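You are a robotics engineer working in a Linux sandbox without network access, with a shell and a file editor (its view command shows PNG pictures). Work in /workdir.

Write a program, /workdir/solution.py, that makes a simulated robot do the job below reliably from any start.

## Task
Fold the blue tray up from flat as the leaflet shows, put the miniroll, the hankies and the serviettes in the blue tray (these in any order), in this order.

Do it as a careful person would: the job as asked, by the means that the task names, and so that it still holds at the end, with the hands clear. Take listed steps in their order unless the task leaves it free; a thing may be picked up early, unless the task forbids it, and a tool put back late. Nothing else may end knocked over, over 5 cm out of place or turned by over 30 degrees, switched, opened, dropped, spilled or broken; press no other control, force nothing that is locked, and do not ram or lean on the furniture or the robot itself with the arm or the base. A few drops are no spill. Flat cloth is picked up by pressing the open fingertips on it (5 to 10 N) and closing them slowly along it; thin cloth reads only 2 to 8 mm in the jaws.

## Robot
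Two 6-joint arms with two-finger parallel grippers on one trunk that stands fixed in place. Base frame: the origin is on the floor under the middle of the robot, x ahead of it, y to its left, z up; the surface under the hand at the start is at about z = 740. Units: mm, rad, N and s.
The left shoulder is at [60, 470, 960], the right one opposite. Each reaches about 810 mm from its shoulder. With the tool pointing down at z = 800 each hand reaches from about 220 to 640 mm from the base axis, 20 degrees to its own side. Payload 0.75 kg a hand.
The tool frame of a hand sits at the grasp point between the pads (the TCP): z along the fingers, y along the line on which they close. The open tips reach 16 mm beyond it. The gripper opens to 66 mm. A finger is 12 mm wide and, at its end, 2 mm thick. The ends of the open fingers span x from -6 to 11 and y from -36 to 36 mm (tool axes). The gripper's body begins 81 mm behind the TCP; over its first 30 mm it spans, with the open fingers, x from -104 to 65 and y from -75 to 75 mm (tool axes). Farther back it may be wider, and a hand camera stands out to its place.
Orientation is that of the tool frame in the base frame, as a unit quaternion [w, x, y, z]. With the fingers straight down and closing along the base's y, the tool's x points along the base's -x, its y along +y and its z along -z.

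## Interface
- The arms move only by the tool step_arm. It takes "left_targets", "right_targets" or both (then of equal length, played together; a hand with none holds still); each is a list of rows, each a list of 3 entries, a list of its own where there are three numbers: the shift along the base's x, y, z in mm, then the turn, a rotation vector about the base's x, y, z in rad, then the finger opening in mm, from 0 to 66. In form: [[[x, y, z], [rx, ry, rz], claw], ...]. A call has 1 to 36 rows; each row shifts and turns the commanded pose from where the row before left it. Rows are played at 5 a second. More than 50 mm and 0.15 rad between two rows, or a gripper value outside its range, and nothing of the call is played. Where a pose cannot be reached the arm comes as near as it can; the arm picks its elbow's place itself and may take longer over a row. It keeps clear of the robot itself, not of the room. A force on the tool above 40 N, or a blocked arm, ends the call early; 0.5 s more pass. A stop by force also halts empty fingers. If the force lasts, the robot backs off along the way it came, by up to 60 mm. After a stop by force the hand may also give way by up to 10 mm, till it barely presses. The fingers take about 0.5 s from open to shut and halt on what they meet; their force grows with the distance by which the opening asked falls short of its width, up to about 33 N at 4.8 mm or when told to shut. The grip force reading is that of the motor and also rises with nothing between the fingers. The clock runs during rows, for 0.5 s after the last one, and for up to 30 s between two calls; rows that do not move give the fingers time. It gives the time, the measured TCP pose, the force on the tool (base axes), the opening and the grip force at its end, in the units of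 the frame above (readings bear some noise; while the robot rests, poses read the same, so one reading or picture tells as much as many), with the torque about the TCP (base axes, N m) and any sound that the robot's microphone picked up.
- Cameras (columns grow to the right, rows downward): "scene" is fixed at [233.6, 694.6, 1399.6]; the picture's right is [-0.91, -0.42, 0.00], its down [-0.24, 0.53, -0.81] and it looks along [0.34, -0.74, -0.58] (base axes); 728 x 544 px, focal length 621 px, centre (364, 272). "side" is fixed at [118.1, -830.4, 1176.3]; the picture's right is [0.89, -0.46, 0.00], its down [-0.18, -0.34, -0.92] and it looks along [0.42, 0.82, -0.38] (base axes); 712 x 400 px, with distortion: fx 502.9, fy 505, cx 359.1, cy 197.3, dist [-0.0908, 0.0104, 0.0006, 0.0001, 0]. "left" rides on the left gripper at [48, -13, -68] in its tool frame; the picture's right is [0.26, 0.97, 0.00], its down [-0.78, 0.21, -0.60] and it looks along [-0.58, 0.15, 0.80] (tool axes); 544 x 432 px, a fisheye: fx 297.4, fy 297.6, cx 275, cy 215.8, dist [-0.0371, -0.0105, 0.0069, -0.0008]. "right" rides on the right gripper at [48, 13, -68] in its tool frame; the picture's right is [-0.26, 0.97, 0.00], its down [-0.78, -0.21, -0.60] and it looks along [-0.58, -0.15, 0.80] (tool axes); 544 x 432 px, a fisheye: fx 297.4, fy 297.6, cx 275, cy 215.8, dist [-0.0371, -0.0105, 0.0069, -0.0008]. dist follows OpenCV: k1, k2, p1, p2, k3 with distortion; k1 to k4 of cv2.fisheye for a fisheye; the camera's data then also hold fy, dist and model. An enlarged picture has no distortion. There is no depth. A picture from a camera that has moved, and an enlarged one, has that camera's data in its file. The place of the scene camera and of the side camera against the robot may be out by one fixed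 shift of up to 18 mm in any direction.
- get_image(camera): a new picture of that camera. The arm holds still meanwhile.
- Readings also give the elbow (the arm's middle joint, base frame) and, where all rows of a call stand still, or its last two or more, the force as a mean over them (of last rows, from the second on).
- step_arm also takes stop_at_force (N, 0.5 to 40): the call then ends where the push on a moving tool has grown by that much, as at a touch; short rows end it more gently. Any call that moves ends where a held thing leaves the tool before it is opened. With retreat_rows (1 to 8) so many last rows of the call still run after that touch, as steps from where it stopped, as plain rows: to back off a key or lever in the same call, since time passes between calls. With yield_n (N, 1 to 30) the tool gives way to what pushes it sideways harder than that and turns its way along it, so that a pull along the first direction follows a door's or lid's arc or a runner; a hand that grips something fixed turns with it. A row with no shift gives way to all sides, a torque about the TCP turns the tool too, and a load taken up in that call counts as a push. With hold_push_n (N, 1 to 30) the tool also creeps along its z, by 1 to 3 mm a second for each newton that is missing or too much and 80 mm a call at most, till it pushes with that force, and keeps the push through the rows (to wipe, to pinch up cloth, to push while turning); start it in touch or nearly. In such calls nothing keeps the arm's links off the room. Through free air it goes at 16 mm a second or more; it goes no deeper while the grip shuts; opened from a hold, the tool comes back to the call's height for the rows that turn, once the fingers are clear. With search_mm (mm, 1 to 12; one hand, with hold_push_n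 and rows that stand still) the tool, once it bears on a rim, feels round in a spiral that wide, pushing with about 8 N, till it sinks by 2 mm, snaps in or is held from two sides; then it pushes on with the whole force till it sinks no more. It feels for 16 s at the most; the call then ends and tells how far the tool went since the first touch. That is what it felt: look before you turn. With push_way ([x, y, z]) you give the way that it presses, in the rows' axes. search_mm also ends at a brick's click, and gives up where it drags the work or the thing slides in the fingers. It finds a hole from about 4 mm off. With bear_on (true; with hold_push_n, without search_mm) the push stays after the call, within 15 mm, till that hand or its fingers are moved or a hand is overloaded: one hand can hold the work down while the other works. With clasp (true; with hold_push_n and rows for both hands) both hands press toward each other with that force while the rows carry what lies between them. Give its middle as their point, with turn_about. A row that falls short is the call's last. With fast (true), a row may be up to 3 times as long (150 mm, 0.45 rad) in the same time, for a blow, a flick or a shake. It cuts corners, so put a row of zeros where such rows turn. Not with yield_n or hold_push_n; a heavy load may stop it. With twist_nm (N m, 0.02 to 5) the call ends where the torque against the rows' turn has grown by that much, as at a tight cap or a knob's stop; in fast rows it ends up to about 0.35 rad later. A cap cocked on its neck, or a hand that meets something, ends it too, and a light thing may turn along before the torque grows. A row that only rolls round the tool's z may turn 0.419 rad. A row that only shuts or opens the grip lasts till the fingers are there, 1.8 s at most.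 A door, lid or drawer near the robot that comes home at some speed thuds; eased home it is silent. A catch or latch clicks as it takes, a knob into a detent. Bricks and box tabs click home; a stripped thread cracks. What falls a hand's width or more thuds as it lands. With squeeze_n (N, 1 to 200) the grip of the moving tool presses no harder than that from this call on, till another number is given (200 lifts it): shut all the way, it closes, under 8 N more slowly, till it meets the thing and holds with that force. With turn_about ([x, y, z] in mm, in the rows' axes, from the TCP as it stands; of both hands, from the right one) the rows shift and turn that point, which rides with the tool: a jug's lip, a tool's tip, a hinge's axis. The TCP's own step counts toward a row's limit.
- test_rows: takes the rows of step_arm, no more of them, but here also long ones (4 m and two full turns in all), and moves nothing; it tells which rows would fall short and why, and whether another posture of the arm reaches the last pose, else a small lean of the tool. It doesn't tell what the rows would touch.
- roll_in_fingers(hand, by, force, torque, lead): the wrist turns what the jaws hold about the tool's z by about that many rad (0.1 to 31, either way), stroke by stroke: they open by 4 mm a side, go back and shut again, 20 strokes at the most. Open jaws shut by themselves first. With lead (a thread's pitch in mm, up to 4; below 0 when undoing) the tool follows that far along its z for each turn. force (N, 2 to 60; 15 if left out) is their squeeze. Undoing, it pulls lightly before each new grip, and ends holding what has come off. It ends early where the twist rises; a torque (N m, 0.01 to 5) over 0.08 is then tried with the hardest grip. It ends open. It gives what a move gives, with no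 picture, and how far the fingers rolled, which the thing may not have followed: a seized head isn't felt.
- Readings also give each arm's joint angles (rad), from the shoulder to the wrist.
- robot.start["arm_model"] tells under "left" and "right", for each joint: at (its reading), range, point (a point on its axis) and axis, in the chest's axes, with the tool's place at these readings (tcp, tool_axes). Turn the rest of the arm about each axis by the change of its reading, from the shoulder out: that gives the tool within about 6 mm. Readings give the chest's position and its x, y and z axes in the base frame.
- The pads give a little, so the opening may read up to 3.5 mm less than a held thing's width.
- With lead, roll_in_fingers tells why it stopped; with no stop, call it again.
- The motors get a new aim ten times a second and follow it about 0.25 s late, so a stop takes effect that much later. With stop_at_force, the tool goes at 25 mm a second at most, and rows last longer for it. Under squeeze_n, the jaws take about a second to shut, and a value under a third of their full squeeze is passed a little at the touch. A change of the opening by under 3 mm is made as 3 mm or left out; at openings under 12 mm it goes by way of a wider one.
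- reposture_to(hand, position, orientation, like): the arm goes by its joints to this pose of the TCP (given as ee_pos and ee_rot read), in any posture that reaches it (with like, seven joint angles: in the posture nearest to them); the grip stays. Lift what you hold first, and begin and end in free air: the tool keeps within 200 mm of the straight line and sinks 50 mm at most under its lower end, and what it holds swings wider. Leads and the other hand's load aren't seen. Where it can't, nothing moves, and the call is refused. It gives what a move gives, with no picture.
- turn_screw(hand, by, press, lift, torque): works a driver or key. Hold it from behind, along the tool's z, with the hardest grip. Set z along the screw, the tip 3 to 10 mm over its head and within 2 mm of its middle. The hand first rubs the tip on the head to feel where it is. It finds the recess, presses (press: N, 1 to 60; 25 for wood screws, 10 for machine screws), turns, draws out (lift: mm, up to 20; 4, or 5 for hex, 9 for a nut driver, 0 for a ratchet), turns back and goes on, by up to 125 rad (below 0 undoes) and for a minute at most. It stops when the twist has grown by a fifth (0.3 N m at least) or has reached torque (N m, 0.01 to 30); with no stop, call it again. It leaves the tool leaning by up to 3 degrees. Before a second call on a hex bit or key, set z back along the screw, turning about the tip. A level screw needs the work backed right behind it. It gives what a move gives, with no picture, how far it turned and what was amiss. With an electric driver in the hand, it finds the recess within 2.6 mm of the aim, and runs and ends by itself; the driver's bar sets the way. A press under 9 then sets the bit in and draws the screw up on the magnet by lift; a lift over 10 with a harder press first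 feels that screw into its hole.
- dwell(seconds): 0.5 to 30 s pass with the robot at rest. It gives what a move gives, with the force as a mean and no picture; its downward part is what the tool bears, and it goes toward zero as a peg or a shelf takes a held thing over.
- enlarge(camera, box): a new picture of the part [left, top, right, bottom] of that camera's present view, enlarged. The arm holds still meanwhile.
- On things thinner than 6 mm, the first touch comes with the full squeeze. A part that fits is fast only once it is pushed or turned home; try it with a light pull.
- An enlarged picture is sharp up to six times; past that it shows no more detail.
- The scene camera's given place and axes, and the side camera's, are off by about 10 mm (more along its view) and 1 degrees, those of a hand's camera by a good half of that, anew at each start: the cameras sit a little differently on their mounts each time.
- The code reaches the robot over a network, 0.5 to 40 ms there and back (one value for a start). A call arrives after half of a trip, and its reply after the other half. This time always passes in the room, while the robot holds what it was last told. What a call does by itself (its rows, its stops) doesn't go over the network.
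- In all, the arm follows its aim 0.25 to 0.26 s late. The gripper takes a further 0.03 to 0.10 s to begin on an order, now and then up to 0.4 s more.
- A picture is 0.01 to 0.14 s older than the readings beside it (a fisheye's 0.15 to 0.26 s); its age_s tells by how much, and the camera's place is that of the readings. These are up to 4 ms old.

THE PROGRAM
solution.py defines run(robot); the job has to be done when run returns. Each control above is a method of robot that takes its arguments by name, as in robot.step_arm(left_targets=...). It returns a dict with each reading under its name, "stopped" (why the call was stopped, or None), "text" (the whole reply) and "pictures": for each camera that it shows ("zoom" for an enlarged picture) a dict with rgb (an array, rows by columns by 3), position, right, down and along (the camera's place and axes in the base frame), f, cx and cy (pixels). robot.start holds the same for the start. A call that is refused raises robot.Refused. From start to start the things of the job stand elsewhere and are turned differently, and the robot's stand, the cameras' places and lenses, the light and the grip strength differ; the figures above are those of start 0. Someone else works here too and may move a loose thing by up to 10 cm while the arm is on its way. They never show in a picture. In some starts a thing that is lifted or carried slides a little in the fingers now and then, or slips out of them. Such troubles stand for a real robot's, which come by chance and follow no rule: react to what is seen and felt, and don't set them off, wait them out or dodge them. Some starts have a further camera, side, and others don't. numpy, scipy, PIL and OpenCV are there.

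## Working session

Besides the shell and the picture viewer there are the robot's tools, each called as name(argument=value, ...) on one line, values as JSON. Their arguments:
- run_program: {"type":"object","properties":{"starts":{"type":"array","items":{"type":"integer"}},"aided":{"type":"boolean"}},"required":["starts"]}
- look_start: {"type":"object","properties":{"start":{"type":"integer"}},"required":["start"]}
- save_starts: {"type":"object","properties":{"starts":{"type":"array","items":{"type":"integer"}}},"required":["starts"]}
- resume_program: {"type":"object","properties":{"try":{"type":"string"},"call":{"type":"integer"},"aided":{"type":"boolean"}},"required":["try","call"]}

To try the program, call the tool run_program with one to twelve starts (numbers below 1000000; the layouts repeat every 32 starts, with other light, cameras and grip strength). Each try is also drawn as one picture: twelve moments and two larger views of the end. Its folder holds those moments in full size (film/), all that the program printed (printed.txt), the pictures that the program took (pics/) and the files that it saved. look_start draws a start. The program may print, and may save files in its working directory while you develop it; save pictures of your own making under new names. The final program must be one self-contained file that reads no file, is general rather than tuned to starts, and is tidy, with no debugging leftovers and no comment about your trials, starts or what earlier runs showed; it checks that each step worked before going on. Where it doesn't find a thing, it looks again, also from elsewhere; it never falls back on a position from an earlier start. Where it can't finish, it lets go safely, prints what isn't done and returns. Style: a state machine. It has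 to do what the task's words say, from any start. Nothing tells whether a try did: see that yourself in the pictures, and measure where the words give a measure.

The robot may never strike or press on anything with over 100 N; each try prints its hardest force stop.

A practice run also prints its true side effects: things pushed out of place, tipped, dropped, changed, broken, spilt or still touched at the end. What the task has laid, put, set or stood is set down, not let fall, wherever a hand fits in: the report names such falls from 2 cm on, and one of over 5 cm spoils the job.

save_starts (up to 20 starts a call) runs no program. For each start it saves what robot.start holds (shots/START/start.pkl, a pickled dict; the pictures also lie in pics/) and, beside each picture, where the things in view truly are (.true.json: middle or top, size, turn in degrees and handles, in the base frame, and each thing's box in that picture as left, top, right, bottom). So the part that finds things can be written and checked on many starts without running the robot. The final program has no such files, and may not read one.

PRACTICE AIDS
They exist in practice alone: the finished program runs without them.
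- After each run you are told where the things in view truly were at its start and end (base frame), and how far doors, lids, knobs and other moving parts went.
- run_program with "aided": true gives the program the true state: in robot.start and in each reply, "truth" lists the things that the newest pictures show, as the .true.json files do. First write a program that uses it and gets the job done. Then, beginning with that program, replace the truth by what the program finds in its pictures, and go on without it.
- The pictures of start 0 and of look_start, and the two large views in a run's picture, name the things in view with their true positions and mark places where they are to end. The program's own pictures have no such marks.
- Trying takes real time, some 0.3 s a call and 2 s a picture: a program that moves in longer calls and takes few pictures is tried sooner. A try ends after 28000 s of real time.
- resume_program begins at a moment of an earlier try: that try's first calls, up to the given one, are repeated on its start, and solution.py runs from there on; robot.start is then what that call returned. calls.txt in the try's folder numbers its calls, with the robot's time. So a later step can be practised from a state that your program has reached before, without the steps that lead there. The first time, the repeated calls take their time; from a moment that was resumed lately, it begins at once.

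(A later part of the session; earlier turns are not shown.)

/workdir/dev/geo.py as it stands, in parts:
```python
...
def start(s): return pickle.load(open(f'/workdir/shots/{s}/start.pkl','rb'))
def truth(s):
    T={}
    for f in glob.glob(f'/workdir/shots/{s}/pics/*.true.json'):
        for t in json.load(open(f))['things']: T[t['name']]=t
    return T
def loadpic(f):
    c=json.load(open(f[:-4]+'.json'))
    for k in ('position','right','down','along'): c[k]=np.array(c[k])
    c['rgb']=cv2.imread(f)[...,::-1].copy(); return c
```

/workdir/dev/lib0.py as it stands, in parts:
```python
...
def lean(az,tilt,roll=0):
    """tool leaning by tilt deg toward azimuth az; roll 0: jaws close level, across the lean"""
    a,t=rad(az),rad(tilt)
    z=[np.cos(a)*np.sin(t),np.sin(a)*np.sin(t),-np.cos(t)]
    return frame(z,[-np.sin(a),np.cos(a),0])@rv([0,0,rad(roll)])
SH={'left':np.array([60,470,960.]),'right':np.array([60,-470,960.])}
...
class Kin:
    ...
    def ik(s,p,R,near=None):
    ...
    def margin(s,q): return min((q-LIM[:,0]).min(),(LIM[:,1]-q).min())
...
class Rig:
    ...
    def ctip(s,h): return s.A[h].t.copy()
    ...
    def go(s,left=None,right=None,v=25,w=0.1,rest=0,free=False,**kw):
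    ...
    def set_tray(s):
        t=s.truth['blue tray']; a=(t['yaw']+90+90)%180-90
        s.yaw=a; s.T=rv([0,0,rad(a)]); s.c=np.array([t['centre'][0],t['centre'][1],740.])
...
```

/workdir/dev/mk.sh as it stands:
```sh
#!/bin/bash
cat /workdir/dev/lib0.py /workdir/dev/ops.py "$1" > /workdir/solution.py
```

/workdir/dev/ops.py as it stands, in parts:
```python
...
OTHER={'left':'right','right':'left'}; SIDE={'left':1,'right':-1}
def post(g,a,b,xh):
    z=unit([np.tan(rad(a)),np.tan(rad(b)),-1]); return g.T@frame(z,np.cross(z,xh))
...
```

View /workdir/my/m.png

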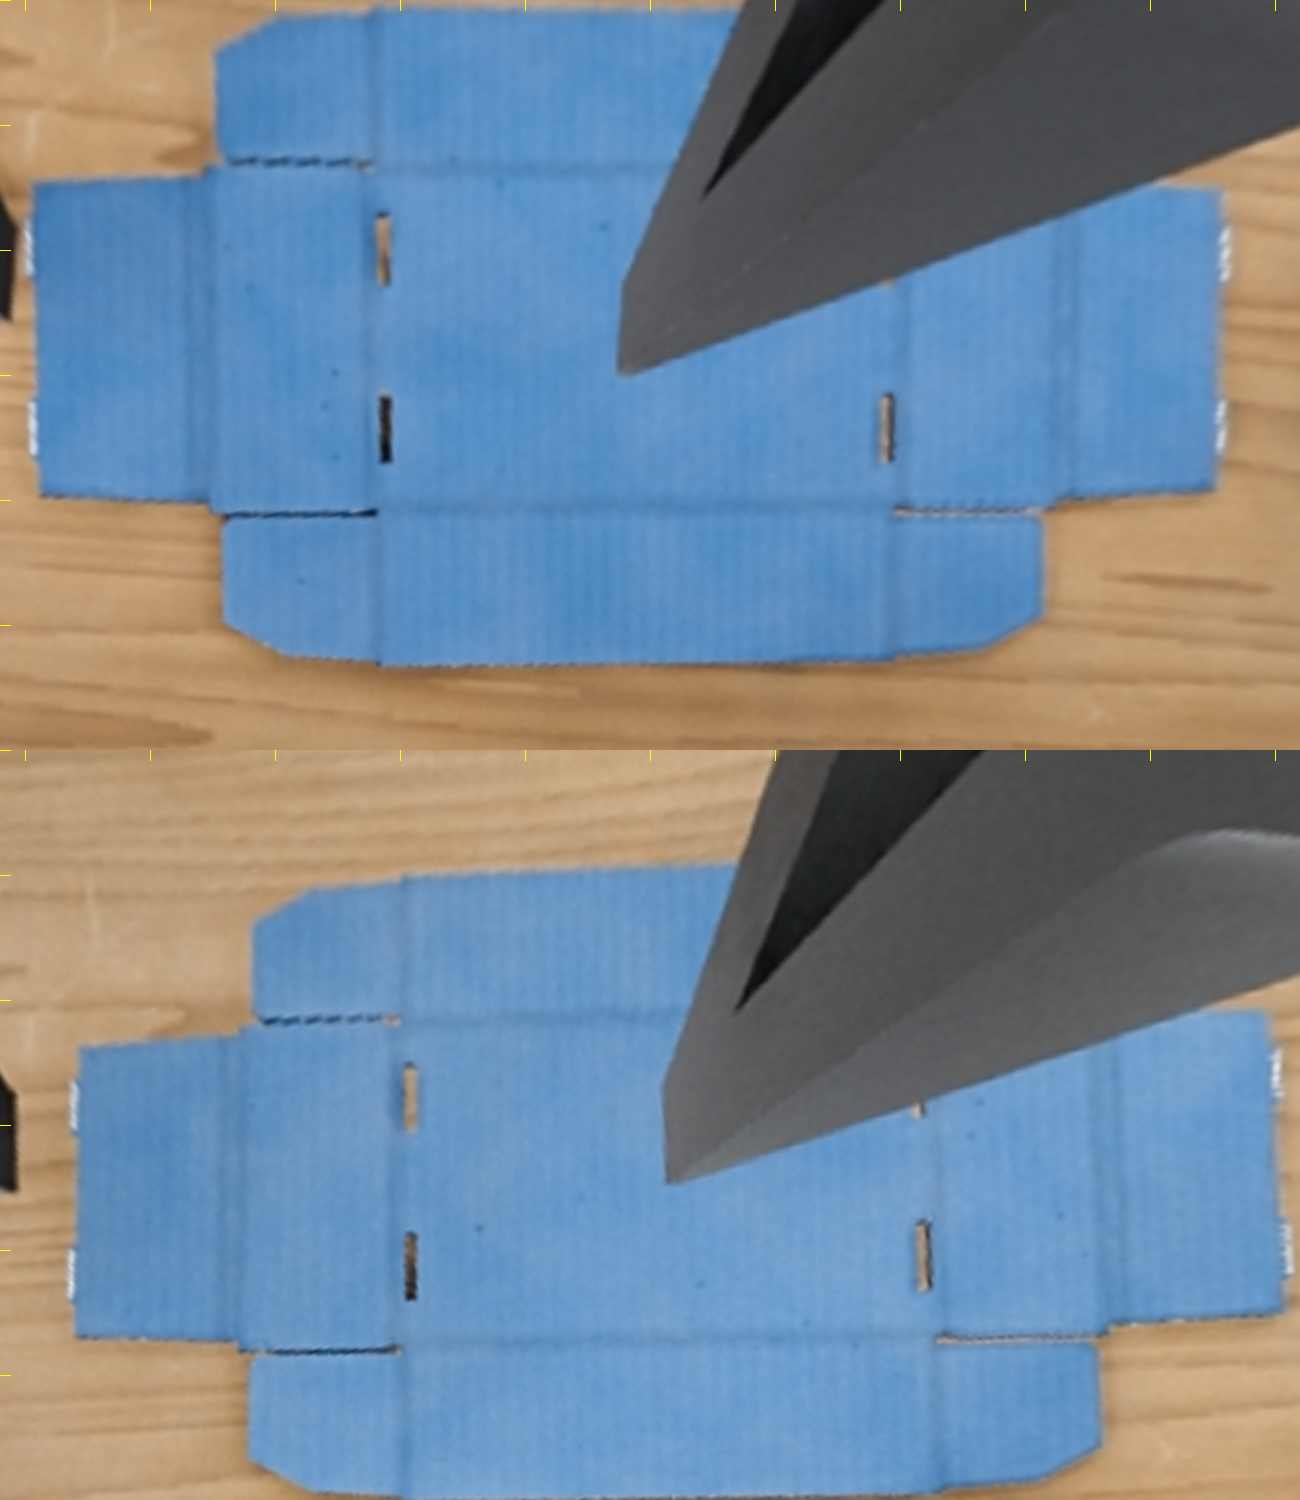

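```bash
cd /workdir; cat > dev/vis.py <<'E'
import numpy as np, cv2
from scipy.spatial.transform import Rotation as Rot
from scipy.ndimage import map_coordinates
rad=np.radians
def rv(v): return Rot.from_rotvec(v).as_matrix()
def logR(R): return Rot.from_matrix(R).as_rotvec()
def Rz(a): c,s=np.cos(a),np.sin(a); return np.array([[c,-s,0],[s,c,0],[0,0,1]])
def quat2R(q): return Rot.from_quat([q[1],q[2],q[3],q[0]]).as_matrix()
def lens(c,D):
    x,y,z=D[...,0],D[...,1],D[...,2]; m=c.get('model')
    if m=='fisheye':
        r=np.hypot(x,y); th=np.minimum(np.arctan2(r,z),1.5); k=c['dist']; t2=th*th
        s=th*(1+t2*(k[0]+t2*(k[1]+t2*(k[2]+t2*k[3]))))/np.maximum(r,1e-9); a,b=x*s,y*s
    else:
        z=np.maximum(z,1); a,b=np.clip(x/z,-1.5,1.5),np.clip(y/z,-1.5,1.5)
        if m=='radial':
            k1,k2,p1,p2,k3=c['dist']; r2=a*a+b*b; g=1+r2*(k1+r2*(k2+r2*k3))
            a,b=a*g+2*p1*a*b+p2*(r2+2*a*a),b*g+p1*(r2+2*b*b)+2*p2*a*b
    return np.stack([c['cx']+c['f']*a,c['cy']+c.get('fy',c['f'])*b],-1)
def axes(c):
    u,_,v=np.linalg.svd(np.c_[c['right'],c['down'],c['along']]); return u@v
def sample(img,uv): return map_coordinates(img,[uv[...,1],uv[...,0]],order=1,cval=np.nan)
def blueness(rgb):
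    f=cv2.GaussianBlur(rgb.astype(np.float32),(0,0),.7); return (f[...,2]-f[...,0])/(f[...,2]+f[...,0]+20)
E
cat > dev/v1.py <<'E'
import sys; sys.path.insert(0,'dev')
from vis import *; from geo import start,truth
import pickle
from scipy.optimize import least_squares
np.set_printoptions(precision=2,suppress=True,linewidth=200)
G0=np.array([130.5,128.5,127,143,114,165,63,239.])
def outline(G):
    w,e0,e1,c0,c1,ee,iw,ie=G; S=[]
    for sx in (1,-1):
        S.append(((sx*w,-98),(sx*w,98),(sx,0),14))
        for sy in (1,-1):
            S+=[((sx*e0,sy*109),(sx*e1,sy*139),(sx,0),4),((sx*(e1+(c1-e1)*.2),sy*(c0+(ee-c0)*.2)),(sx*(e1+(c1-e1)*.8),sy*(c0+(ee-c0)*.8)),(sx*.86,sy*.5),3),((sx*109,sy*ee),(sx*76,sy*ee),(0,sy),4),((sx*iw,sy*180),(sx*iw,sy*234),(sx,0),5),((sx*51,sy*ie),(sx*59,sy*ie),(0,sy),2),((sx*3,sy*ie),(sx*18,sy*ie),(0,sy),2)]
    P=np.concatenate([np.linspace(a,b,n) for a,b,_,n in S]); N=np.concatenate([[m]*n for _,_,m,n in S])
    return np.c_[P,np.full(len(P),2.8)],np.c_[N,np.zeros(len(P))]
def true_tray(s):
    T=truth(s); t=T['blue tray']; a=rad((t['yaw']+180)%180-90); A=[];B=[]
    L={'front wall':(-98.5,0),'back wall':(98.5,0),'left inner wall':(0,209),'right inner wall':(0,-209),'left outer wall':(0,140),'right outer wall':(0,-140),'left wall top':(0,174.7),'right wall top':(0,-174.7)}
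    c=np.array(t['centre'][:2]); D=[np.array(T['blue tray '+n]['centre'][:2]) for n in L if 'blue tray '+n in T]; Q=[L[n] for n in L if 'blue tray '+n in T]
    D.append(c); Q.append((0,0)); D=np.array(D); Q=np.array(Q,float)
    best=None
    for sg in (1,-1):
        r=least_squares(lambda x:((sg*Q@Rz(x[2])[:2,:2].T+x[:2])-D).ravel(),[*c,a])
        if best is None or r.cost<best.cost: best=r
    return np.array([*best.x[:2],740.]),(best.x[2]+np.pi/2)%np.pi-np.pi/2
def search(B,uv,n,rng):
    d=np.arange(-rng-4,rng+4.1,.5); V=sample(B,uv[:,None]+n[:,None]*d[:,None])
    ins,out=V[:,:-12],V[:,12:]; g=V[:,4:-8]-V[:,8:-4]; dd=d[6:-6]
    sc=np.where((ins>.1)&(out<-.06),g,0); sc=np.nan_to_num(sc)*(1-.4*abs(dd)/rng)
    k=sc.argmax(1); i=np.arange(len(k)); ok=sc[i,k]>.05
    w=np.nan_to_num(g)*(abs(dd-dd[k][:,None])<=1.5); w=np.maximum(w,0)**2
    return (w@dd)/np.maximum(w.sum(1),1e-9),ok
def fit(c,cen,yaw,G):
    P,N=outline(G); W=P@Rz(yaw).T+cen; NW=N@Rz(yaw).T; B=blueness(c['rgb']); A=axes(c)
    pr=lambda x,W:lens(c,(W-c['position']-x[:3])@(rv(x[3:])@A))
    x=np.zeros(6); S=np.array([10,10,10,.05,.05,.05])
    for rng in (30,30,20,14,8,5,3,3):
        uv=pr(x,W); t=pr(x,W+np.cross(NW,[0,0,1]))-uv; n=np.c_[t[:,1],-t[:,0]]; n/=np.linalg.norm(n,axis=1)[:,None]; n*=np.sign(((pr(x,W+NW)-uv)*n).sum(1))[:,None]
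        d,ok=search(B,uv,n,rng); m=uv+n*d[:,None]
        r=least_squares(lambda x:np.r_[((pr(x,W)-m)*n).sum(1)[ok]/.5,x/S],x,x_scale=S,loss='cauchy',f_scale=rng/2.5); x=r.x
    return x,ok,m,n,((pr(x,W)-m)*n).sum(1),np.sqrt(np.diag(np.linalg.inv(r.jac.T@r.jac)))
if __name__=='__main__':
    out={}
    for s in range(32):
        cen,yaw=true_tray(s); st=start(s)
        for h in ('left','right'):
            c=st['pictures'][h]; x,ok,m,n,res,sd=fit(c,cen,yaw,G0); out[s,h]=(x,ok,m,n,res,sd,cen,yaw)
            print(s,h[0],ok.sum(),'%.2f'%np.sqrt(np.mean(res[ok]**2)),x[:3].round(0),np.degrees(x[3:]).round(1),'sd',sd[:3].round(1),np.degrees(sd[3:]).round(1))
    pickle.dump(out,open('my/v1.pkl','wb'))
    R=np.array([np.where(v[1],v[4],np.nan) for v in out.values()]); print(np.nanmedian(R,0).round(1))
E
time python3 dev/v1.py
```

```text
0 l 86 0.48 [ 4.  9. -1.] [ 0.8 -0.9 -0.6] sd [1.6 1.7 1.7] [0.2 0.3 0.1]
0 r 78 0.56 [1. 8. 6.] [-1.9 -0.8  1.5] sd [2.1 1.2 1.2] [0.1 0.3 0.1]
1 l 90 0.54 [-9. -3.  4.] [-0.7  1.1 -0.3] sd [1.1 1.4 1.1] [0.2 0.2 0.1]
1 r 84 0.41 [-3.  6.  2.] [-1.7 -1.1  2.8] sd [1.3 2.2 1.7] [0.2 0.2 0.1]
2 l 61 0.44 [-0.  2.  5.] [0.3 2.7 1.4] sd [2.3 1.7 1.6] [0.2 0.4 0.1]
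2 r 73 0.62 [-12.   2.  -1.] [-0.7 -3.5 -0.1] sd [2.4 3.5 1.7] [0.4 0.3 0.1]
3 l 83 0.49 [-10.   1.  20.] [-1.5  3.1 -1.8] sd [1.9 0.9 1.1] [0.1 0.3 0.1]
3 r 43 0.30 [-1.  9. 17.] [-3.2 -0.6  2.1] sd [4.2 2.2 2.9] [0.3 0.6 0.2]
4 l 87 0.40 [ 2. -5. -9.] [ 5.7 -2.6  0.6] sd [1.8 2.1 1.8] [0.2 0.3 0.1]
4 r 38 0.38 [ 9.  8. 11.] [-1.9  1.9 -0.3] sd [4.6 1.8 2. ] [0.3 0.8 0.1]
5 l 89 0.57 [ -0. -10.  -5.] [ 2.4 -3.5 -0.7] sd [1.  1.6 0.9] [0.2 0.2 0.1]
5 r 56 0.48 [-7.  8.  9.] [-2.1 -1.7  4.5] sd [3.3 1.5 1.6] [0.2 0.5 0.1]
6 l 88 0.55 [-6. -8.  2.] [ 1.  -0.8  4.8] sd [0.8 1.4 1.1] [0.2 0.2 0.1]
6 r 22 0.53 [ 5. -3.  8.] [ 1.2 -1.6  1.3] sd [6.5 7.3 3.2] [1.3 1.2 0.2]
7 l 81 0.48 [ 3.  4. -7.] [-2.3  2.   2.9] sd [0.9 2.2 0.8] [0.2 0.1 0.1]
7 r 50 0.34 [3. 1. 7.] [-4.3 -2.9  7. ] sd [4.6 4.2 1.9] [0.7 0.7 0.1]
8 l 92 0.39 [-10. -12.  -9.] [-0.3 -2.  -1.6] sd [1.3 1.9 1.1] [0.2 0.2 0.1]
8 r 60 0.48 [-10.  13.   9.] [ 1.  -1.7 -6.5] sd [2.  1.3 1.8] [0.2 0.3 0.1]
9 l 75 0.72 [ -7. -10.  16.] [ 2.6 -0.5  2.1] sd [2.  1.3 1.1] [0.2 0.3 0.1]
9 r 61 0.54 [1. 8. 7.] [ 3.6  2.4 -5.6] sd [2.2 0.9 1.3] [0.1 0.4 0.1]
10 l 83 0.42 [  3. -14. -11.] [ 4.1 -2.8  2.8] sd [2.4 1.3 1.7] [0.1 0.4 0.1]
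10 r 44 0.51 [ 5.  5. -2.] [ 0.1 -0.1 -3.9] sd [2.1 1.3 2.3] [0.2 0.5 0.1]
11 l 82 0.59 [ 0. -0. -2.] [-1.5 -1.1 -5.2] sd [1.  0.9 0.9] [0.1 0.2 0.1]
11 r 38 0.34 [ 0.  5. -1.] [-0.2 -0.6 -0.7] sd [5.7 2.8 2.7] [0.5 1.  0.2]
12 l 92 0.47 [-5. -8. -3.] [-1.3 -0.7  2.4] sd [1.  2.3 0.9] [0.2 0.2 0.1]
12 r 26 0.38 [1. 8. 9.] [-1.6 -1.9 -2.4] sd [7.8 2.  3.8] [0.4 1.5 0.3]
13 l 84 0.41 [ 5. -1.  0.] [ 0.8 -0.6 -2.8] sd [1.  1.5 1.4] [0.2 0.2 0.1]
13 r 89 0.44 [-14.  11.   9.] [ 0.4 -1.3 -2.8] sd [1.4 1.7 1.8] [0.2 0.3 0.1]
14 l 80 0.52 [ 6. -3. -3.] [-1.9  1.7  1.4] sd [1.4 2.  0.9] [0.2 0.2 0.1]
14 r 37 0.47 [ 2.  6. 14.] [-3.2  1.4 -0.7] sd [8.1 3.4 1.8] [0.6 1.5 0.1]
15 l 76 0.52 [-5. -8.  9.] [ 3.4  1.2 -4.5] sd [1.6 0.9 0.9] [0.1 0.3 0.1]
15 r 31 0.47 [ 3.  8. -1.] [-0.7 -0.9 -0.1] sd [4.8 2.  4.5] [0.3 1.  0.2]
16 l 89 0.44 [-8. -4.  7.] [-1.8  0.3 -1.7] sd [1.8 1.3 1.2] [0.2 0.3 0.1]
16 r 70 0.48 [-7. 14.  2.] [ 0.9 -2.5 -2.1] sd [1.4 1.8 1.6] [0.2 0.2 0.1]
17 l 97 0.58 [-11.   1.   3.] [-0.8 -0.1  0.2] sd [1.  1.8 1.1] [0.2 0.2 0.1]
17 r 36 0.44 [ 1. 16. 12.] [-4.6 -0.  -3.3] sd [5.6 3.6 3.8] [0.5 0.9 0.2]
18 l 91 0.53 [-18.  -9.  12.] [-3.5 -1.9 -2.1] sd [0.6 1.6 1.1] [0.2 0.1 0.1]
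18 r 44 0.58 [-3.  6. 10.] [-0.6  0.2  2.3] sd [2.6 1.6 1. ] [0.3 0.4 0.1]
19 l 92 0.50 [  6. -10.  -1.] [-1.9  0.2 -0.5] sd [2.3 1.8 1.4] [0.3 0.3 0.1]
19 r 71 0.45 [-22.  11.   2.] [ 2.  -4.5 -2.8] sd [1.4 2.1 1.7] [0.3 0.2 0.1]
20 l 74 0.51 [-4. -9.  2.] [ 3.  -1.5 -2.6] sd [2.2 1.5 1.2] [0.2 0.3 0.1]
20 r 65 0.55 [-2. 16.  7.] [-2.1  0.1 -1.4] sd [2.1 1.5 1.6] [0.2 0.3 0.1]
21 l 90 0.63 [ -5. -14.   2.] [ 1.4 -1.   0.1] sd [1.1 1.1 0.6] [0.1 0.2 0.1]
21 r 97 0.52 [-10.  -1.  -3.] [ 0.2 -2.4  3.4] sd [1.3 1.5 1.6] [0.2 0.2 0.1]
22 l 96 0.57 [-14.  -1.   5.] [ 0.1 -0.1 -1.2] sd [0.8 1.9 0.9] [0.2 0.1 0.1]
22 r 57 0.49 [ 4. 13. 20.] [-2.1  2.  -0.9] sd [2.4 1.5 1.2] [0.2 0.4 0.1]
23 l 68 0.59 [-8. -8.  2.] [ 0.8 -2.7  2.5] sd [1.6 1.5 0.7] [0.2 0.2 0.1]
23 r 79 0.51 [-6.  6.  5.] [ 2.  -2.8 -2.3] sd [1.9 1.8 1.5] [0.2 0.3 0.1]
24 l 54 0.53 [ -1. -16.   6.] [1.9 0.2 2.3] sd [1.6 1.  0.9] [0.1 0.3 0.1]
24 r 82 0.54 [-3.  5.  5.] [ 2.1  2.1 -2. ] sd [1.5 1.4 1.2] [0.2 0.3 0.1]
25 l 91 0.39 [-8. -6. -4.] [ 2.  -2.4 -1.9] sd [1.5 1.4 1.2] [0.1 0.2 0.1]
25 r 80 0.61 [-2. -3.  2.] [ 4.6  4.6 -4. ] sd [1.2 1.1 1. ] [0.1 0.2 0.1]
26 l 71 0.52 [ 5. -9. -1.] [-1.7  1.6  1.5] sd [1.1 1.7 1.2] [0.2 0.2 0.1]
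26 r 53 0.47 [-2. 13.  0.] [-3.2 -0.7  1.1] sd [2.7 3.3 2.6] [0.4 0.4 0.1]
27 l 86 0.34 [  0. -15.  -9.] [ 1.1 -2.2  6.3] sd [1.6 1.6 1.5] [0.2 0.3 0.1]
27 r 59 0.40 [-10.  17.  21.] [ 1.4 -1.6 -2. ] sd [3.  1.3 2.3] [0.2 0.5 0.1]
28 l 88 0.39 [  2.  -4. -18.] [ 3.  -3.6  2. ] sd [0.7 1.9 1.2] [0.2 0.2 0.1]
28 r 75 0.46 [ 2. -0.  8.] [ 0.4  1.6 -5.1] sd [1.5 2.2 2. ] [0.3 0.3 0.1]
29 l 81 0.59 [-4.  0. -7.] [-1.6  0.9 -0.9] sd [1.  1.9 0.8] [0.2 0.2 0.1]
29 r 68 0.46 [-2. 13. 18.] [-0.3  0.3 -1. ] sd [3.2 1.9 1.3] [0.2 0.4 0.1]
30 l 48 0.62 [ 4. -4.  6.] [ 3.6 -1.4 -0.1] sd [4.9 2.6 1.8] [0.4 0.8 0.1]
30 r 51 0.49 [-1.  5.  4.] [-1.2 -0.   4.5] sd [3.3 1.5 1.9] [0.2 0.5 0.1]
31 l 84 0.47 [-6. -4. 13.] [-2.5  0.5  0.4] sd [1.4 1.1 1. ] [0.1 0.2 0.1]
31 r 67 0.40 [-6.  8. -9.] [-3.6 -3.5 -2.5] sd [1.4 1.7 1.7] [0.2 0.2 0.1]
[-0.  -0.1 -0.   0.   0.   0.  -0.   0.   0.  -0.  -0.1 -0.1 -0.1 -0.  -0.  -0.   0.   0.1  0.2  0.1  0.1 -0.5 -0.6 -0.6 -0.3 -0.3 -0.2 -0.1  0.1  0.5 -0.   0.1  0.1  0.1 -0.1 -0.  -0.   0.1  0.3
  0.2  0.1 -0.7 -0.7 -0.7 -0.6 -0.7 -0.3 -0.1  0.1  0.4 -0.1  0.1  0.1 -0.  -0.  -0.1 -0.1 -0.  -0.  -0.1 -0.  -0.1 -0.1 -0.1 -0.1 -0.2 -0.1 -0.1 -0.   0.1  0.2  0.4  1.2  0.7  0.6 -0.2 -0.5 -0.5
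 -0.3 -0.9 -0.7 -0.2  0.1  0.6  0.1  0.2  0.1  0.1  0.   0.2  0.2  0.5  0.7  0.6  0.3 -0.5 -0.6 -0.6 -0.5 -1.1 -0.7 -0.3  0.1  0.5  0.1  0.3  0.   0.1]
real	0m2.260s
user	0m2.222s
sys	0m0.150s
```

```bash
cd /workdir; cat > dev/v2.py <<'E'
import sys; sys.path.insert(0,'dev')
from v1 import *; from geo import loadpic
cen,yaw=true_tray(0)
for r in ('027_start0','027_start32','027_start64','027_start96'):
    for h in ('left','right'):
        c=loadpic(f'runs/{r}/pics/000_{h}.png'); x,ok,m,n,res,sd=fit(c,cen,yaw,G0)
        print(r,h,ok.sum(),x[:3].round(0),np.degrees(x[3:]).round(1))
out=pickle.load(open('my/v1.pkl','rb'))
for h in ('left','right'):
    X=np.array([out[s,h][0] for s in range(32)]); A=np.c_[np.degrees(X[:,3:]),np.ones(32)]
    print(h,'mean',X[:,:3].mean(0),np.degrees(X[:,3:]).mean(0),'sd',X[:,:3].std(0),np.degrees(X[:,3:]).std(0))
    co=np.linalg.lstsq(A,X[:,:3],rcond=None)[0]; print(co.T,(X[:,:3]-A@co).std(0))
    print(np.corrcoef(np.degrees(X[:,3:]).T))
    st=start(3); c=st['pictures'][h]; R=quat2R(st[h+'_ee_rot']); print('mount',R.T@(c['position']-st[h+'_ee_pos']),(R.T@axes(c)).T.round(4).tolist())
    st=start(9); c=st['pictures'][h]; R=quat2R(st[h+'_ee_rot']); print('mount',R.T@(c['position']-st[h+'_ee_pos']),(R.T@axes(c)).T.round(4).tolist(),c['f'],c['cx'],c['cy'],c['dist'])
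print(start(3)['arm_model']['right'])
E
python3 dev/v2.py
```

```text
027_start0 left 86 [ 4.  9. -1.] [ 0.8 -0.9 -0.6]
027_start0 right 78 [1. 8. 6.] [-1.9 -0.8  1.5]
027_start32 left 91 [ 1. -4. -2.] [ 1.5  0.9 -1.3]
027_start32 right 71 [0. 8. 9.] [-1.5 -0.3  2.4]
027_start64 left 94 [-7. -4.  2.] [ 1.1 -0.1 -0.9]
027_start64 right 86 [-2. 10.  4.] [-1.8 -0.4  1.6]
027_start96 left 86 [ 9.  4. -2.] [ 0.6  0.3 -1. ]
027_start96 right 87 [3. 1. 3.] [-1.  -0.3  1.5]
left mean [-3.12 -5.54  0.8 ] [ 0.46 -0.53  0.16] sd [6.24 5.74 8.08] [2.23 1.73 2.45]
[[ 0.98  0.8   0.54 -3.24]
 [-0.22  1.2  -0.61 -4.7 ]
 [ 0.09  2.28 -0.79  2.09]] [5.79 4.94 6.75]
[[ 1.   -0.54  0.1 ]
 [-0.54  1.   -0.09]
 [ 0.1  -0.09  1.  ]]
mount [ 47.4  -12.33 -67.81] [[0.2575, 0.9663, -0.0012], [-0.7769, 0.2062, -0.5948], [-0.5745, 0.1541, 0.8038]]
mount [ 46.63 -12.53 -67.92] [[0.2554, 0.9668, -0.0005], [-0.7759, 0.2046, -0.5968], [-0.5769, 0.1528, 0.8024]] 297.4 275.0 215.8 [-0.04 -0.01  0.01 -0.  ]
right mean [-2.68  7.59  6.42] [-0.6  -0.63 -0.68] sd [6.33 5.22 6.76] [2.19 1.97 3.07]
[[-1.18  2.23  0.19 -1.87]
 [-1.19 -0.37 -0.89  6.03]
 [-0.62  1.25 -0.04  6.8 ]] [4.29 4.44 6.27]
[[ 1.    0.22 -0.5 ]
 [ 0.22  1.   -0.25]
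 [-0.5  -0.25  1.  ]]
mount [ 47.35  12.66 -67.57] [[-0.2547, 0.967, 0.0], [-0.777, -0.2046, -0.5953], [-0.5757, -0.1516, 0.8035]]
mount [ 47.45  12.12 -67.65] [[-0.2563, 0.9666, -0.0005], [-0.7759, -0.2061, -0.5962], [-0.5764, -0.1524, 0.8028]] 297.4 275.0 215.8 [-0.04 -0.01  0.01 -0.  ]
{'at': [0.2714, 0.0466, 0.0, 1.55177, 0.00227, 1.5584, 0.26965], 'range': [[-3.05433, 3.05433], [-1.81514, 1.22173], [0.0, 0.0], [0.03491, 3.10669], [-3.05433, 3.05433], [-1.8326, 2.19911], [-3.05433, 3.05433]], 'point': [[60.0, -470.0, -48.0], [60.0, -470.0, 0.0], [60.0, -470.0, 0.0], [130.8, -450.3, 296.9], [323.4, -396.7, 291.4], [419.7, -369.9, 288.6], [418.1, -370.1, 183.9]], 'axis': [[0.0, 0.0, 1.0], [-0.2681, 0.9634, 0.0], [0.0, 0.0, 0.0], [-0.2681, 0.9634, 0.0], [0.963, 0.268, -0.0276], [-0.268, 0.9634, 0.0023], [-0.0152, -0.0018, -0.9999]], 'slides': [False, False, False, False, False, False, False], 'tcp': [416.7, -370.3, 88.9], 'tool_axes': [[-0.9999, -0.0009, 0.0144], [-0.0009, 1.0, -0.0018], [-0.0144, -0.0018, -0.9999]]}
```

```bash
cd /workdir
cat > dev/e20.py <<'E'
import pickle
def run(robot):
    g=Rig(robot); g.set_tray(); out=[]; rng=np.random.default_rng(1)
    park={h:(np.array([300,SIDE[h]*330,1000.]),lean(0,0)) for h in SH}
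    def keep(h):
        r=g.r.get_image(camera=h); out.append((h,r['pictures'][h],{k:v for k,v in g.last.items() if k.startswith(h)},g.ctip(h),g.A[h].R))
    for h in SH: keep(h)
    for h in ('right','left'):
        o=OTHER[h]; g.go(**{o:[park[o]]},v=40,w=.14); K=g.A[h].K; L=[]
        while len(L)<(22 if h=='right' else 12):
            a,b=rng.uniform(-28,28,2)*(rng.random()<.75); ro=rng.uniform(-180,180) if len(L)%2 else rng.uniform(-100,100)
            R=post(g,a,b,-np.array([np.cos(rad(ro)),np.sin(rad(ro)),0]))
            cam=R@[47,0,-68]; d=R@[-.3,0,.95]; T=g.P(rng.uniform(-30,30),rng.uniform(-60,60),0)
            t=T-d*rng.uniform(200,290)-cam+R[:,2]*16; q=K.ik(t-16*R[:,2],R)
            if K.margin(q)>.12 and t[2]>815 and t[0]<g.c[0]+60 and (t-100*R[:,2])[0]<g.c[0]+60 and t[0]>230 and SIDE[h]*t[1]>-110 and SIDE[h]*(t-200*R[:,2])[1]>-110: L.append((q[5],t,R))
        L.sort(key=lambda x:x[0])
        g.go(**{h:[(None,L[0][2])]},v=40,w=.14)
        for _,t,R in L:
            r=g.go(**{h:[(t,R)]},v=35,w=.14,rest=2); keep(h)
        g.go(**{h:[(g.ctip(h)+Z*80,)]},v=40)
    pickle.dump(out,open('cal.pkl','wb'))
E
bash dev/mk.sh dev/e20.py
```

```text
(no output)
```

run_program(starts=[7,25], aided=true)

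```text
start 7: the program ran to its end; ended at 87 s after 76 calls; force stops 0; side effects: none; picture: runs/046_start7/film.png
truly, at the start (base frame, mm): blue tray middle [466.0, 4.0, 741.0], turned -111.0 degrees; miniroll middle [692.0, 277.0, 789.0], turned 72.0 degrees; blue tray inside top [470.0, 3.0, 743.0], turned -111.0 degrees; hankies middle [712.0, -356.0, 753.0], turned 117.0 degrees; serviettes middle [557.0, -368.0, 758.0], turned -76.0 degrees; blue tray right inner wall middle [390.0, -191.0, 741.0], turned to 0.0 degrees (shut 90.0, open 0.0); blue tray right wall top middle [403.0, -159.0, 741.0], turned to 0.0 degrees (shut 90.0, open 0.0); blue tray front wall middle [375.0, 40.0, 741.0], turned to 0.0 degrees (shut 90.0, open 0.0); blue tray right outer wall middle [415.0, -126.0, 741.0], turned to 0.0 degrees (shut 90.0, open 0.0); blue tray right back ear middle [507.0, -156.0, 741.0], turned to 0.0 degrees (shut 90.0, open 0.0); blue tray right front ear middle [327.0, -86.0, 741.0], turned to 0.0 degrees (shut 90.0, open 0.0); blue tray left front ear middle [425.0, 165.0, 741.0], turned to 0.0 degrees (shut 90.0, open 0.0); blue tray left outer wall middle [517.0, 135.0, 741.0], turned to 0.0 degrees (shut 90.0, open 0.0); blue tray back wall middle [558.0, -31.0, 741.0], turned to 0.0 degrees (shut 90.0, open 0.0); blue tray left wall top middle [530.0, 167.0, 741.0], turned to 0.0 degrees (shut 90.0, open 0.0); blue tray left inner wall middle [542.0, 199.0, 741.0], turned to 0.0 degrees (shut 90.0, open 0.0)
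truly, at the end (base frame, mm): blue tray middle [466.0, 4.0, 741.0], turned -111.0 degrees; miniroll middle [692.0, 277.0, 789.0], turned 72.0 degrees; blue tray inside top [470.0, 3.0, 743.0], turned -111.0 degrees; hankies middle [712.0, -356.0, 753.0], turned 117.0 degrees; serviettes middle [557.0, -368.0, 758.0], turned -76.0 degrees; blue tray front wall middle [375.0, 40.0, 741.0], turned to 0.0 degrees (shut 90.0, open 0.0); blue tray right front ear middle [327.0, -86.0, 741.0], turned to 0.0 degrees (shut 90.0, open 0.0); blue tray right outer wall middle [415.0, -126.0, 741.0], turned to 0.0 degrees (shut 90.0, open 0.0); blue tray left front ear middle [425.0, 165.0, 741.0], turned to 0.0 degrees (shut 90.0, open 0.0); blue tray right wall top middle [403.0, -159.0, 741.0], turned to 0.0 degrees (shut 90.0, open 0.0); blue tray left outer wall middle [517.0, 135.0, 741.0], turned to 0.0 degrees (shut 90.0, open 0.0); blue tray back wall middle [558.0, -31.0, 741.0], turned to 0.0 degrees (shut 90.0, open 0.0); blue tray right inner wall middle [390.0, -191.0, 741.0], turned to 0.0 degrees (shut 90.0, open 0.0); blue tray left wall top middle [530.0, 167.0, 741.0], turned to 0.0 degrees (shut 90.0, open 0.0); blue tray right back ear middle [507.0, -156.0, 741.0], turned to 0.0 degrees (shut 90.0, open 0.0); blue tray left back ear middle [605.0, 95.0, 741.0], turned to 0.0 degrees (shut 90.0, open 0.0)
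truly, parts that move: blue tray right inner wall turns from 90 (shut) to 0 (open) degrees: 0 at the start, 0 to 0 on the way, 0 at the end; blue tray right wall top turns from 90 (shut) to 0 (open) degrees: 0 at the start, 0 to 0 on the way, 0 at the end; blue tray front wall turns from 90 (shut) to 0 (open) degrees: 0 at the start, 0 to 0 on the way, 0 at the end; blue tray right outer wall turns from 90 (shut) to 0 (open) degrees: 0 at the start, 0 to 0 on the way, 0 at the end; blue tray right back ear turns from 90 (shut) to 0 (open) degrees: 0 at the start, 0 to 0 on the way, 0 at the end; blue tray right front ear turns from 90 (shut) to 0 (open) degrees: 0 at the start, 0 to 0 on the way, 0 at the end; blue tray left front ear turns from 90 (shut) to 0 (open) degrees: 0 at the start, 0 to 0 on the way, 0 at the end; blue tray left outer wall turns from 90 (shut) to 0 (open) degrees: 0 at the start, 0 to 0 on the way, 0 at the end

start 25: the program ran to its end; ended at 85 s after 76 calls; force stops 0; side effects: none; picture: runs/046_start25/film.png
truly, at the start (base frame, mm): blue tray middle [412.0, -24.0, 741.0], turned -76.0 degrees; miniroll middle [514.0, 382.0, 789.0], turned -70.0 degrees; blue tray inside top [416.0, -23.0, 743.0], turned -76.0 degrees; hankies middle [706.0, -360.0, 753.0], turned -111.0 degrees; serviettes middle [492.0, -411.0, 758.0], turned 103.0 degrees; blue tray right front ear middle [350.0, -178.0, 741.0], turned to 0.0 degrees (shut 90.0, open 0.0); blue tray right outer wall middle [445.0, -160.0, 741.0], turned to 0.0 degrees (shut 90.0, open 0.0); blue tray right wall top middle [454.0, -193.0, 741.0], turned to 0.0 degrees (shut 90.0, open 0.0); blue tray right inner wall middle [462.0, -227.0,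 741.0], turned to 0.0 degrees (shut 90.0, open 0.0); blue tray front wall middle [317.0, -47.0, 741.0], turned to 0.0 degrees (shut 90.0, open 0.0); blue tray right back ear middle [538.0, -131.0, 741.0], turned to 0.0 degrees (shut 90.0, open 0.0); blue tray left front ear middle [286.0, 84.0, 741.0], turned to 0.0 degrees (shut 90.0, open 0.0); blue tray left outer wall middle [379.0, 112.0, 741.0], turned to 0.0 degrees (shut 90.0, open 0.0); blue tray left wall top middle [370.0, 146.0, 741.0], turned to 0.0 degrees (shut 90.0, open 0.0); blue tray back wall middle [507.0, 0.0, 741.0], turned to 0.0 degrees (shut 90.0, open 0.0); blue tray left inner wall middle [362.0, 180.0, 741.0], turned to 0.0 degrees (shut 90.0, open 0.0)
truly, at the end (base frame, mm): blue tray middle [412.0, -24.0, 741.0], turned -76.0 degrees; miniroll middle [514.0, 382.0, 789.0], turned -70.0 degrees; blue tray inside top [416.0, -23.0, 743.0], turned -76.0 degrees; hankies middle [706.0, -360.0, 753.0], turned -111.0 degrees; serviettes middle [492.0, -411.0, 758.0], turned 103.0 degrees; blue tray back wall middle [507.0, 0.0, 741.0], turned to 0.0 degrees (shut 90.0, open 0.0); blue tray left outer wall middle [379.0, 112.0, 741.0], turned to 0.0 degrees (shut 90.0, open 0.0); blue tray left back ear middle [474.0, 130.0, 741.0], turned to 0.0 degrees (shut 90.0, open 0.0); blue tray front wall middle [317.0, -47.0, 741.0], turned to 0.0 degrees (shut 90.0, open 0.0); blue tray left wall top middle [370.0, 146.0, 741.0], turned to 0.0 degrees (shut 90.0, open 0.0); blue tray left front ear middle [286.0, 84.0, 741.0], turned to 0.0 degrees (shut 90.0, open 0.0); blue tray right outer wall middle [445.0, -160.0, 741.0], turned to 0.0 degrees (shut 90.0, open 0.0); blue tray right back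 ear middle [538.0, -131.0, 741.0], turned to 0.0 degrees (shut 90.0, open 0.0); blue tray left inner wall middle [362.0, 180.0, 741.0], turned to 0.0 degrees (shut 90.0, open 0.0); blue tray right wall top middle [454.0, -193.0, 741.0], turned to 0.0 degrees (shut 90.0, open 0.0); blue tray right front ear middle [350.0, -178.0, 741.0], turned to 0.0 degrees (shut 90.0, open 0.0)
truly, parts that move: blue tray right front ear turns from 90 (shut) to 0 (open) degrees: 0 at the start, 0 to 0 on the way, 0 at the end; blue tray right outer wall turns from 90 (shut) to 0 (open) degrees: 0 at the start, 0 to 0 on the way, 0 at the end; blue tray right wall top turns from 90 (shut) to 0 (open) degrees: 0 at the start, 0 to 0 on the way, 0 at the end; blue tray right inner wall turns from 90 (shut) to 0 (open) degrees: 0 at the start, 0 to 0 on the way, 0 at the end; blue tray front wall turns from 90 (shut) to 0 (open) degrees: 0 at the start, 0 to 0 on the way, 0 at the end; blue tray right back ear turns from 90 (shut) to 0 (open) degrees: 0 at the start, 0 to 0 on the way, 0 at the end; blue tray left front ear turns from 90 (shut) to 0 (open) degrees: 0 at the start, 0 to 0 on the way, 0 at the end; blue tray left outer wall turns from 90 (shut) to 0 (open) degrees: 0 at the start, 0 to 0 on the way, 0 at the end
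   !! right hand out of reach, approached as far as the arm can: row 5 (row 5: the arm is stretched; short by 9.0 mm and 0.0 rad)
```

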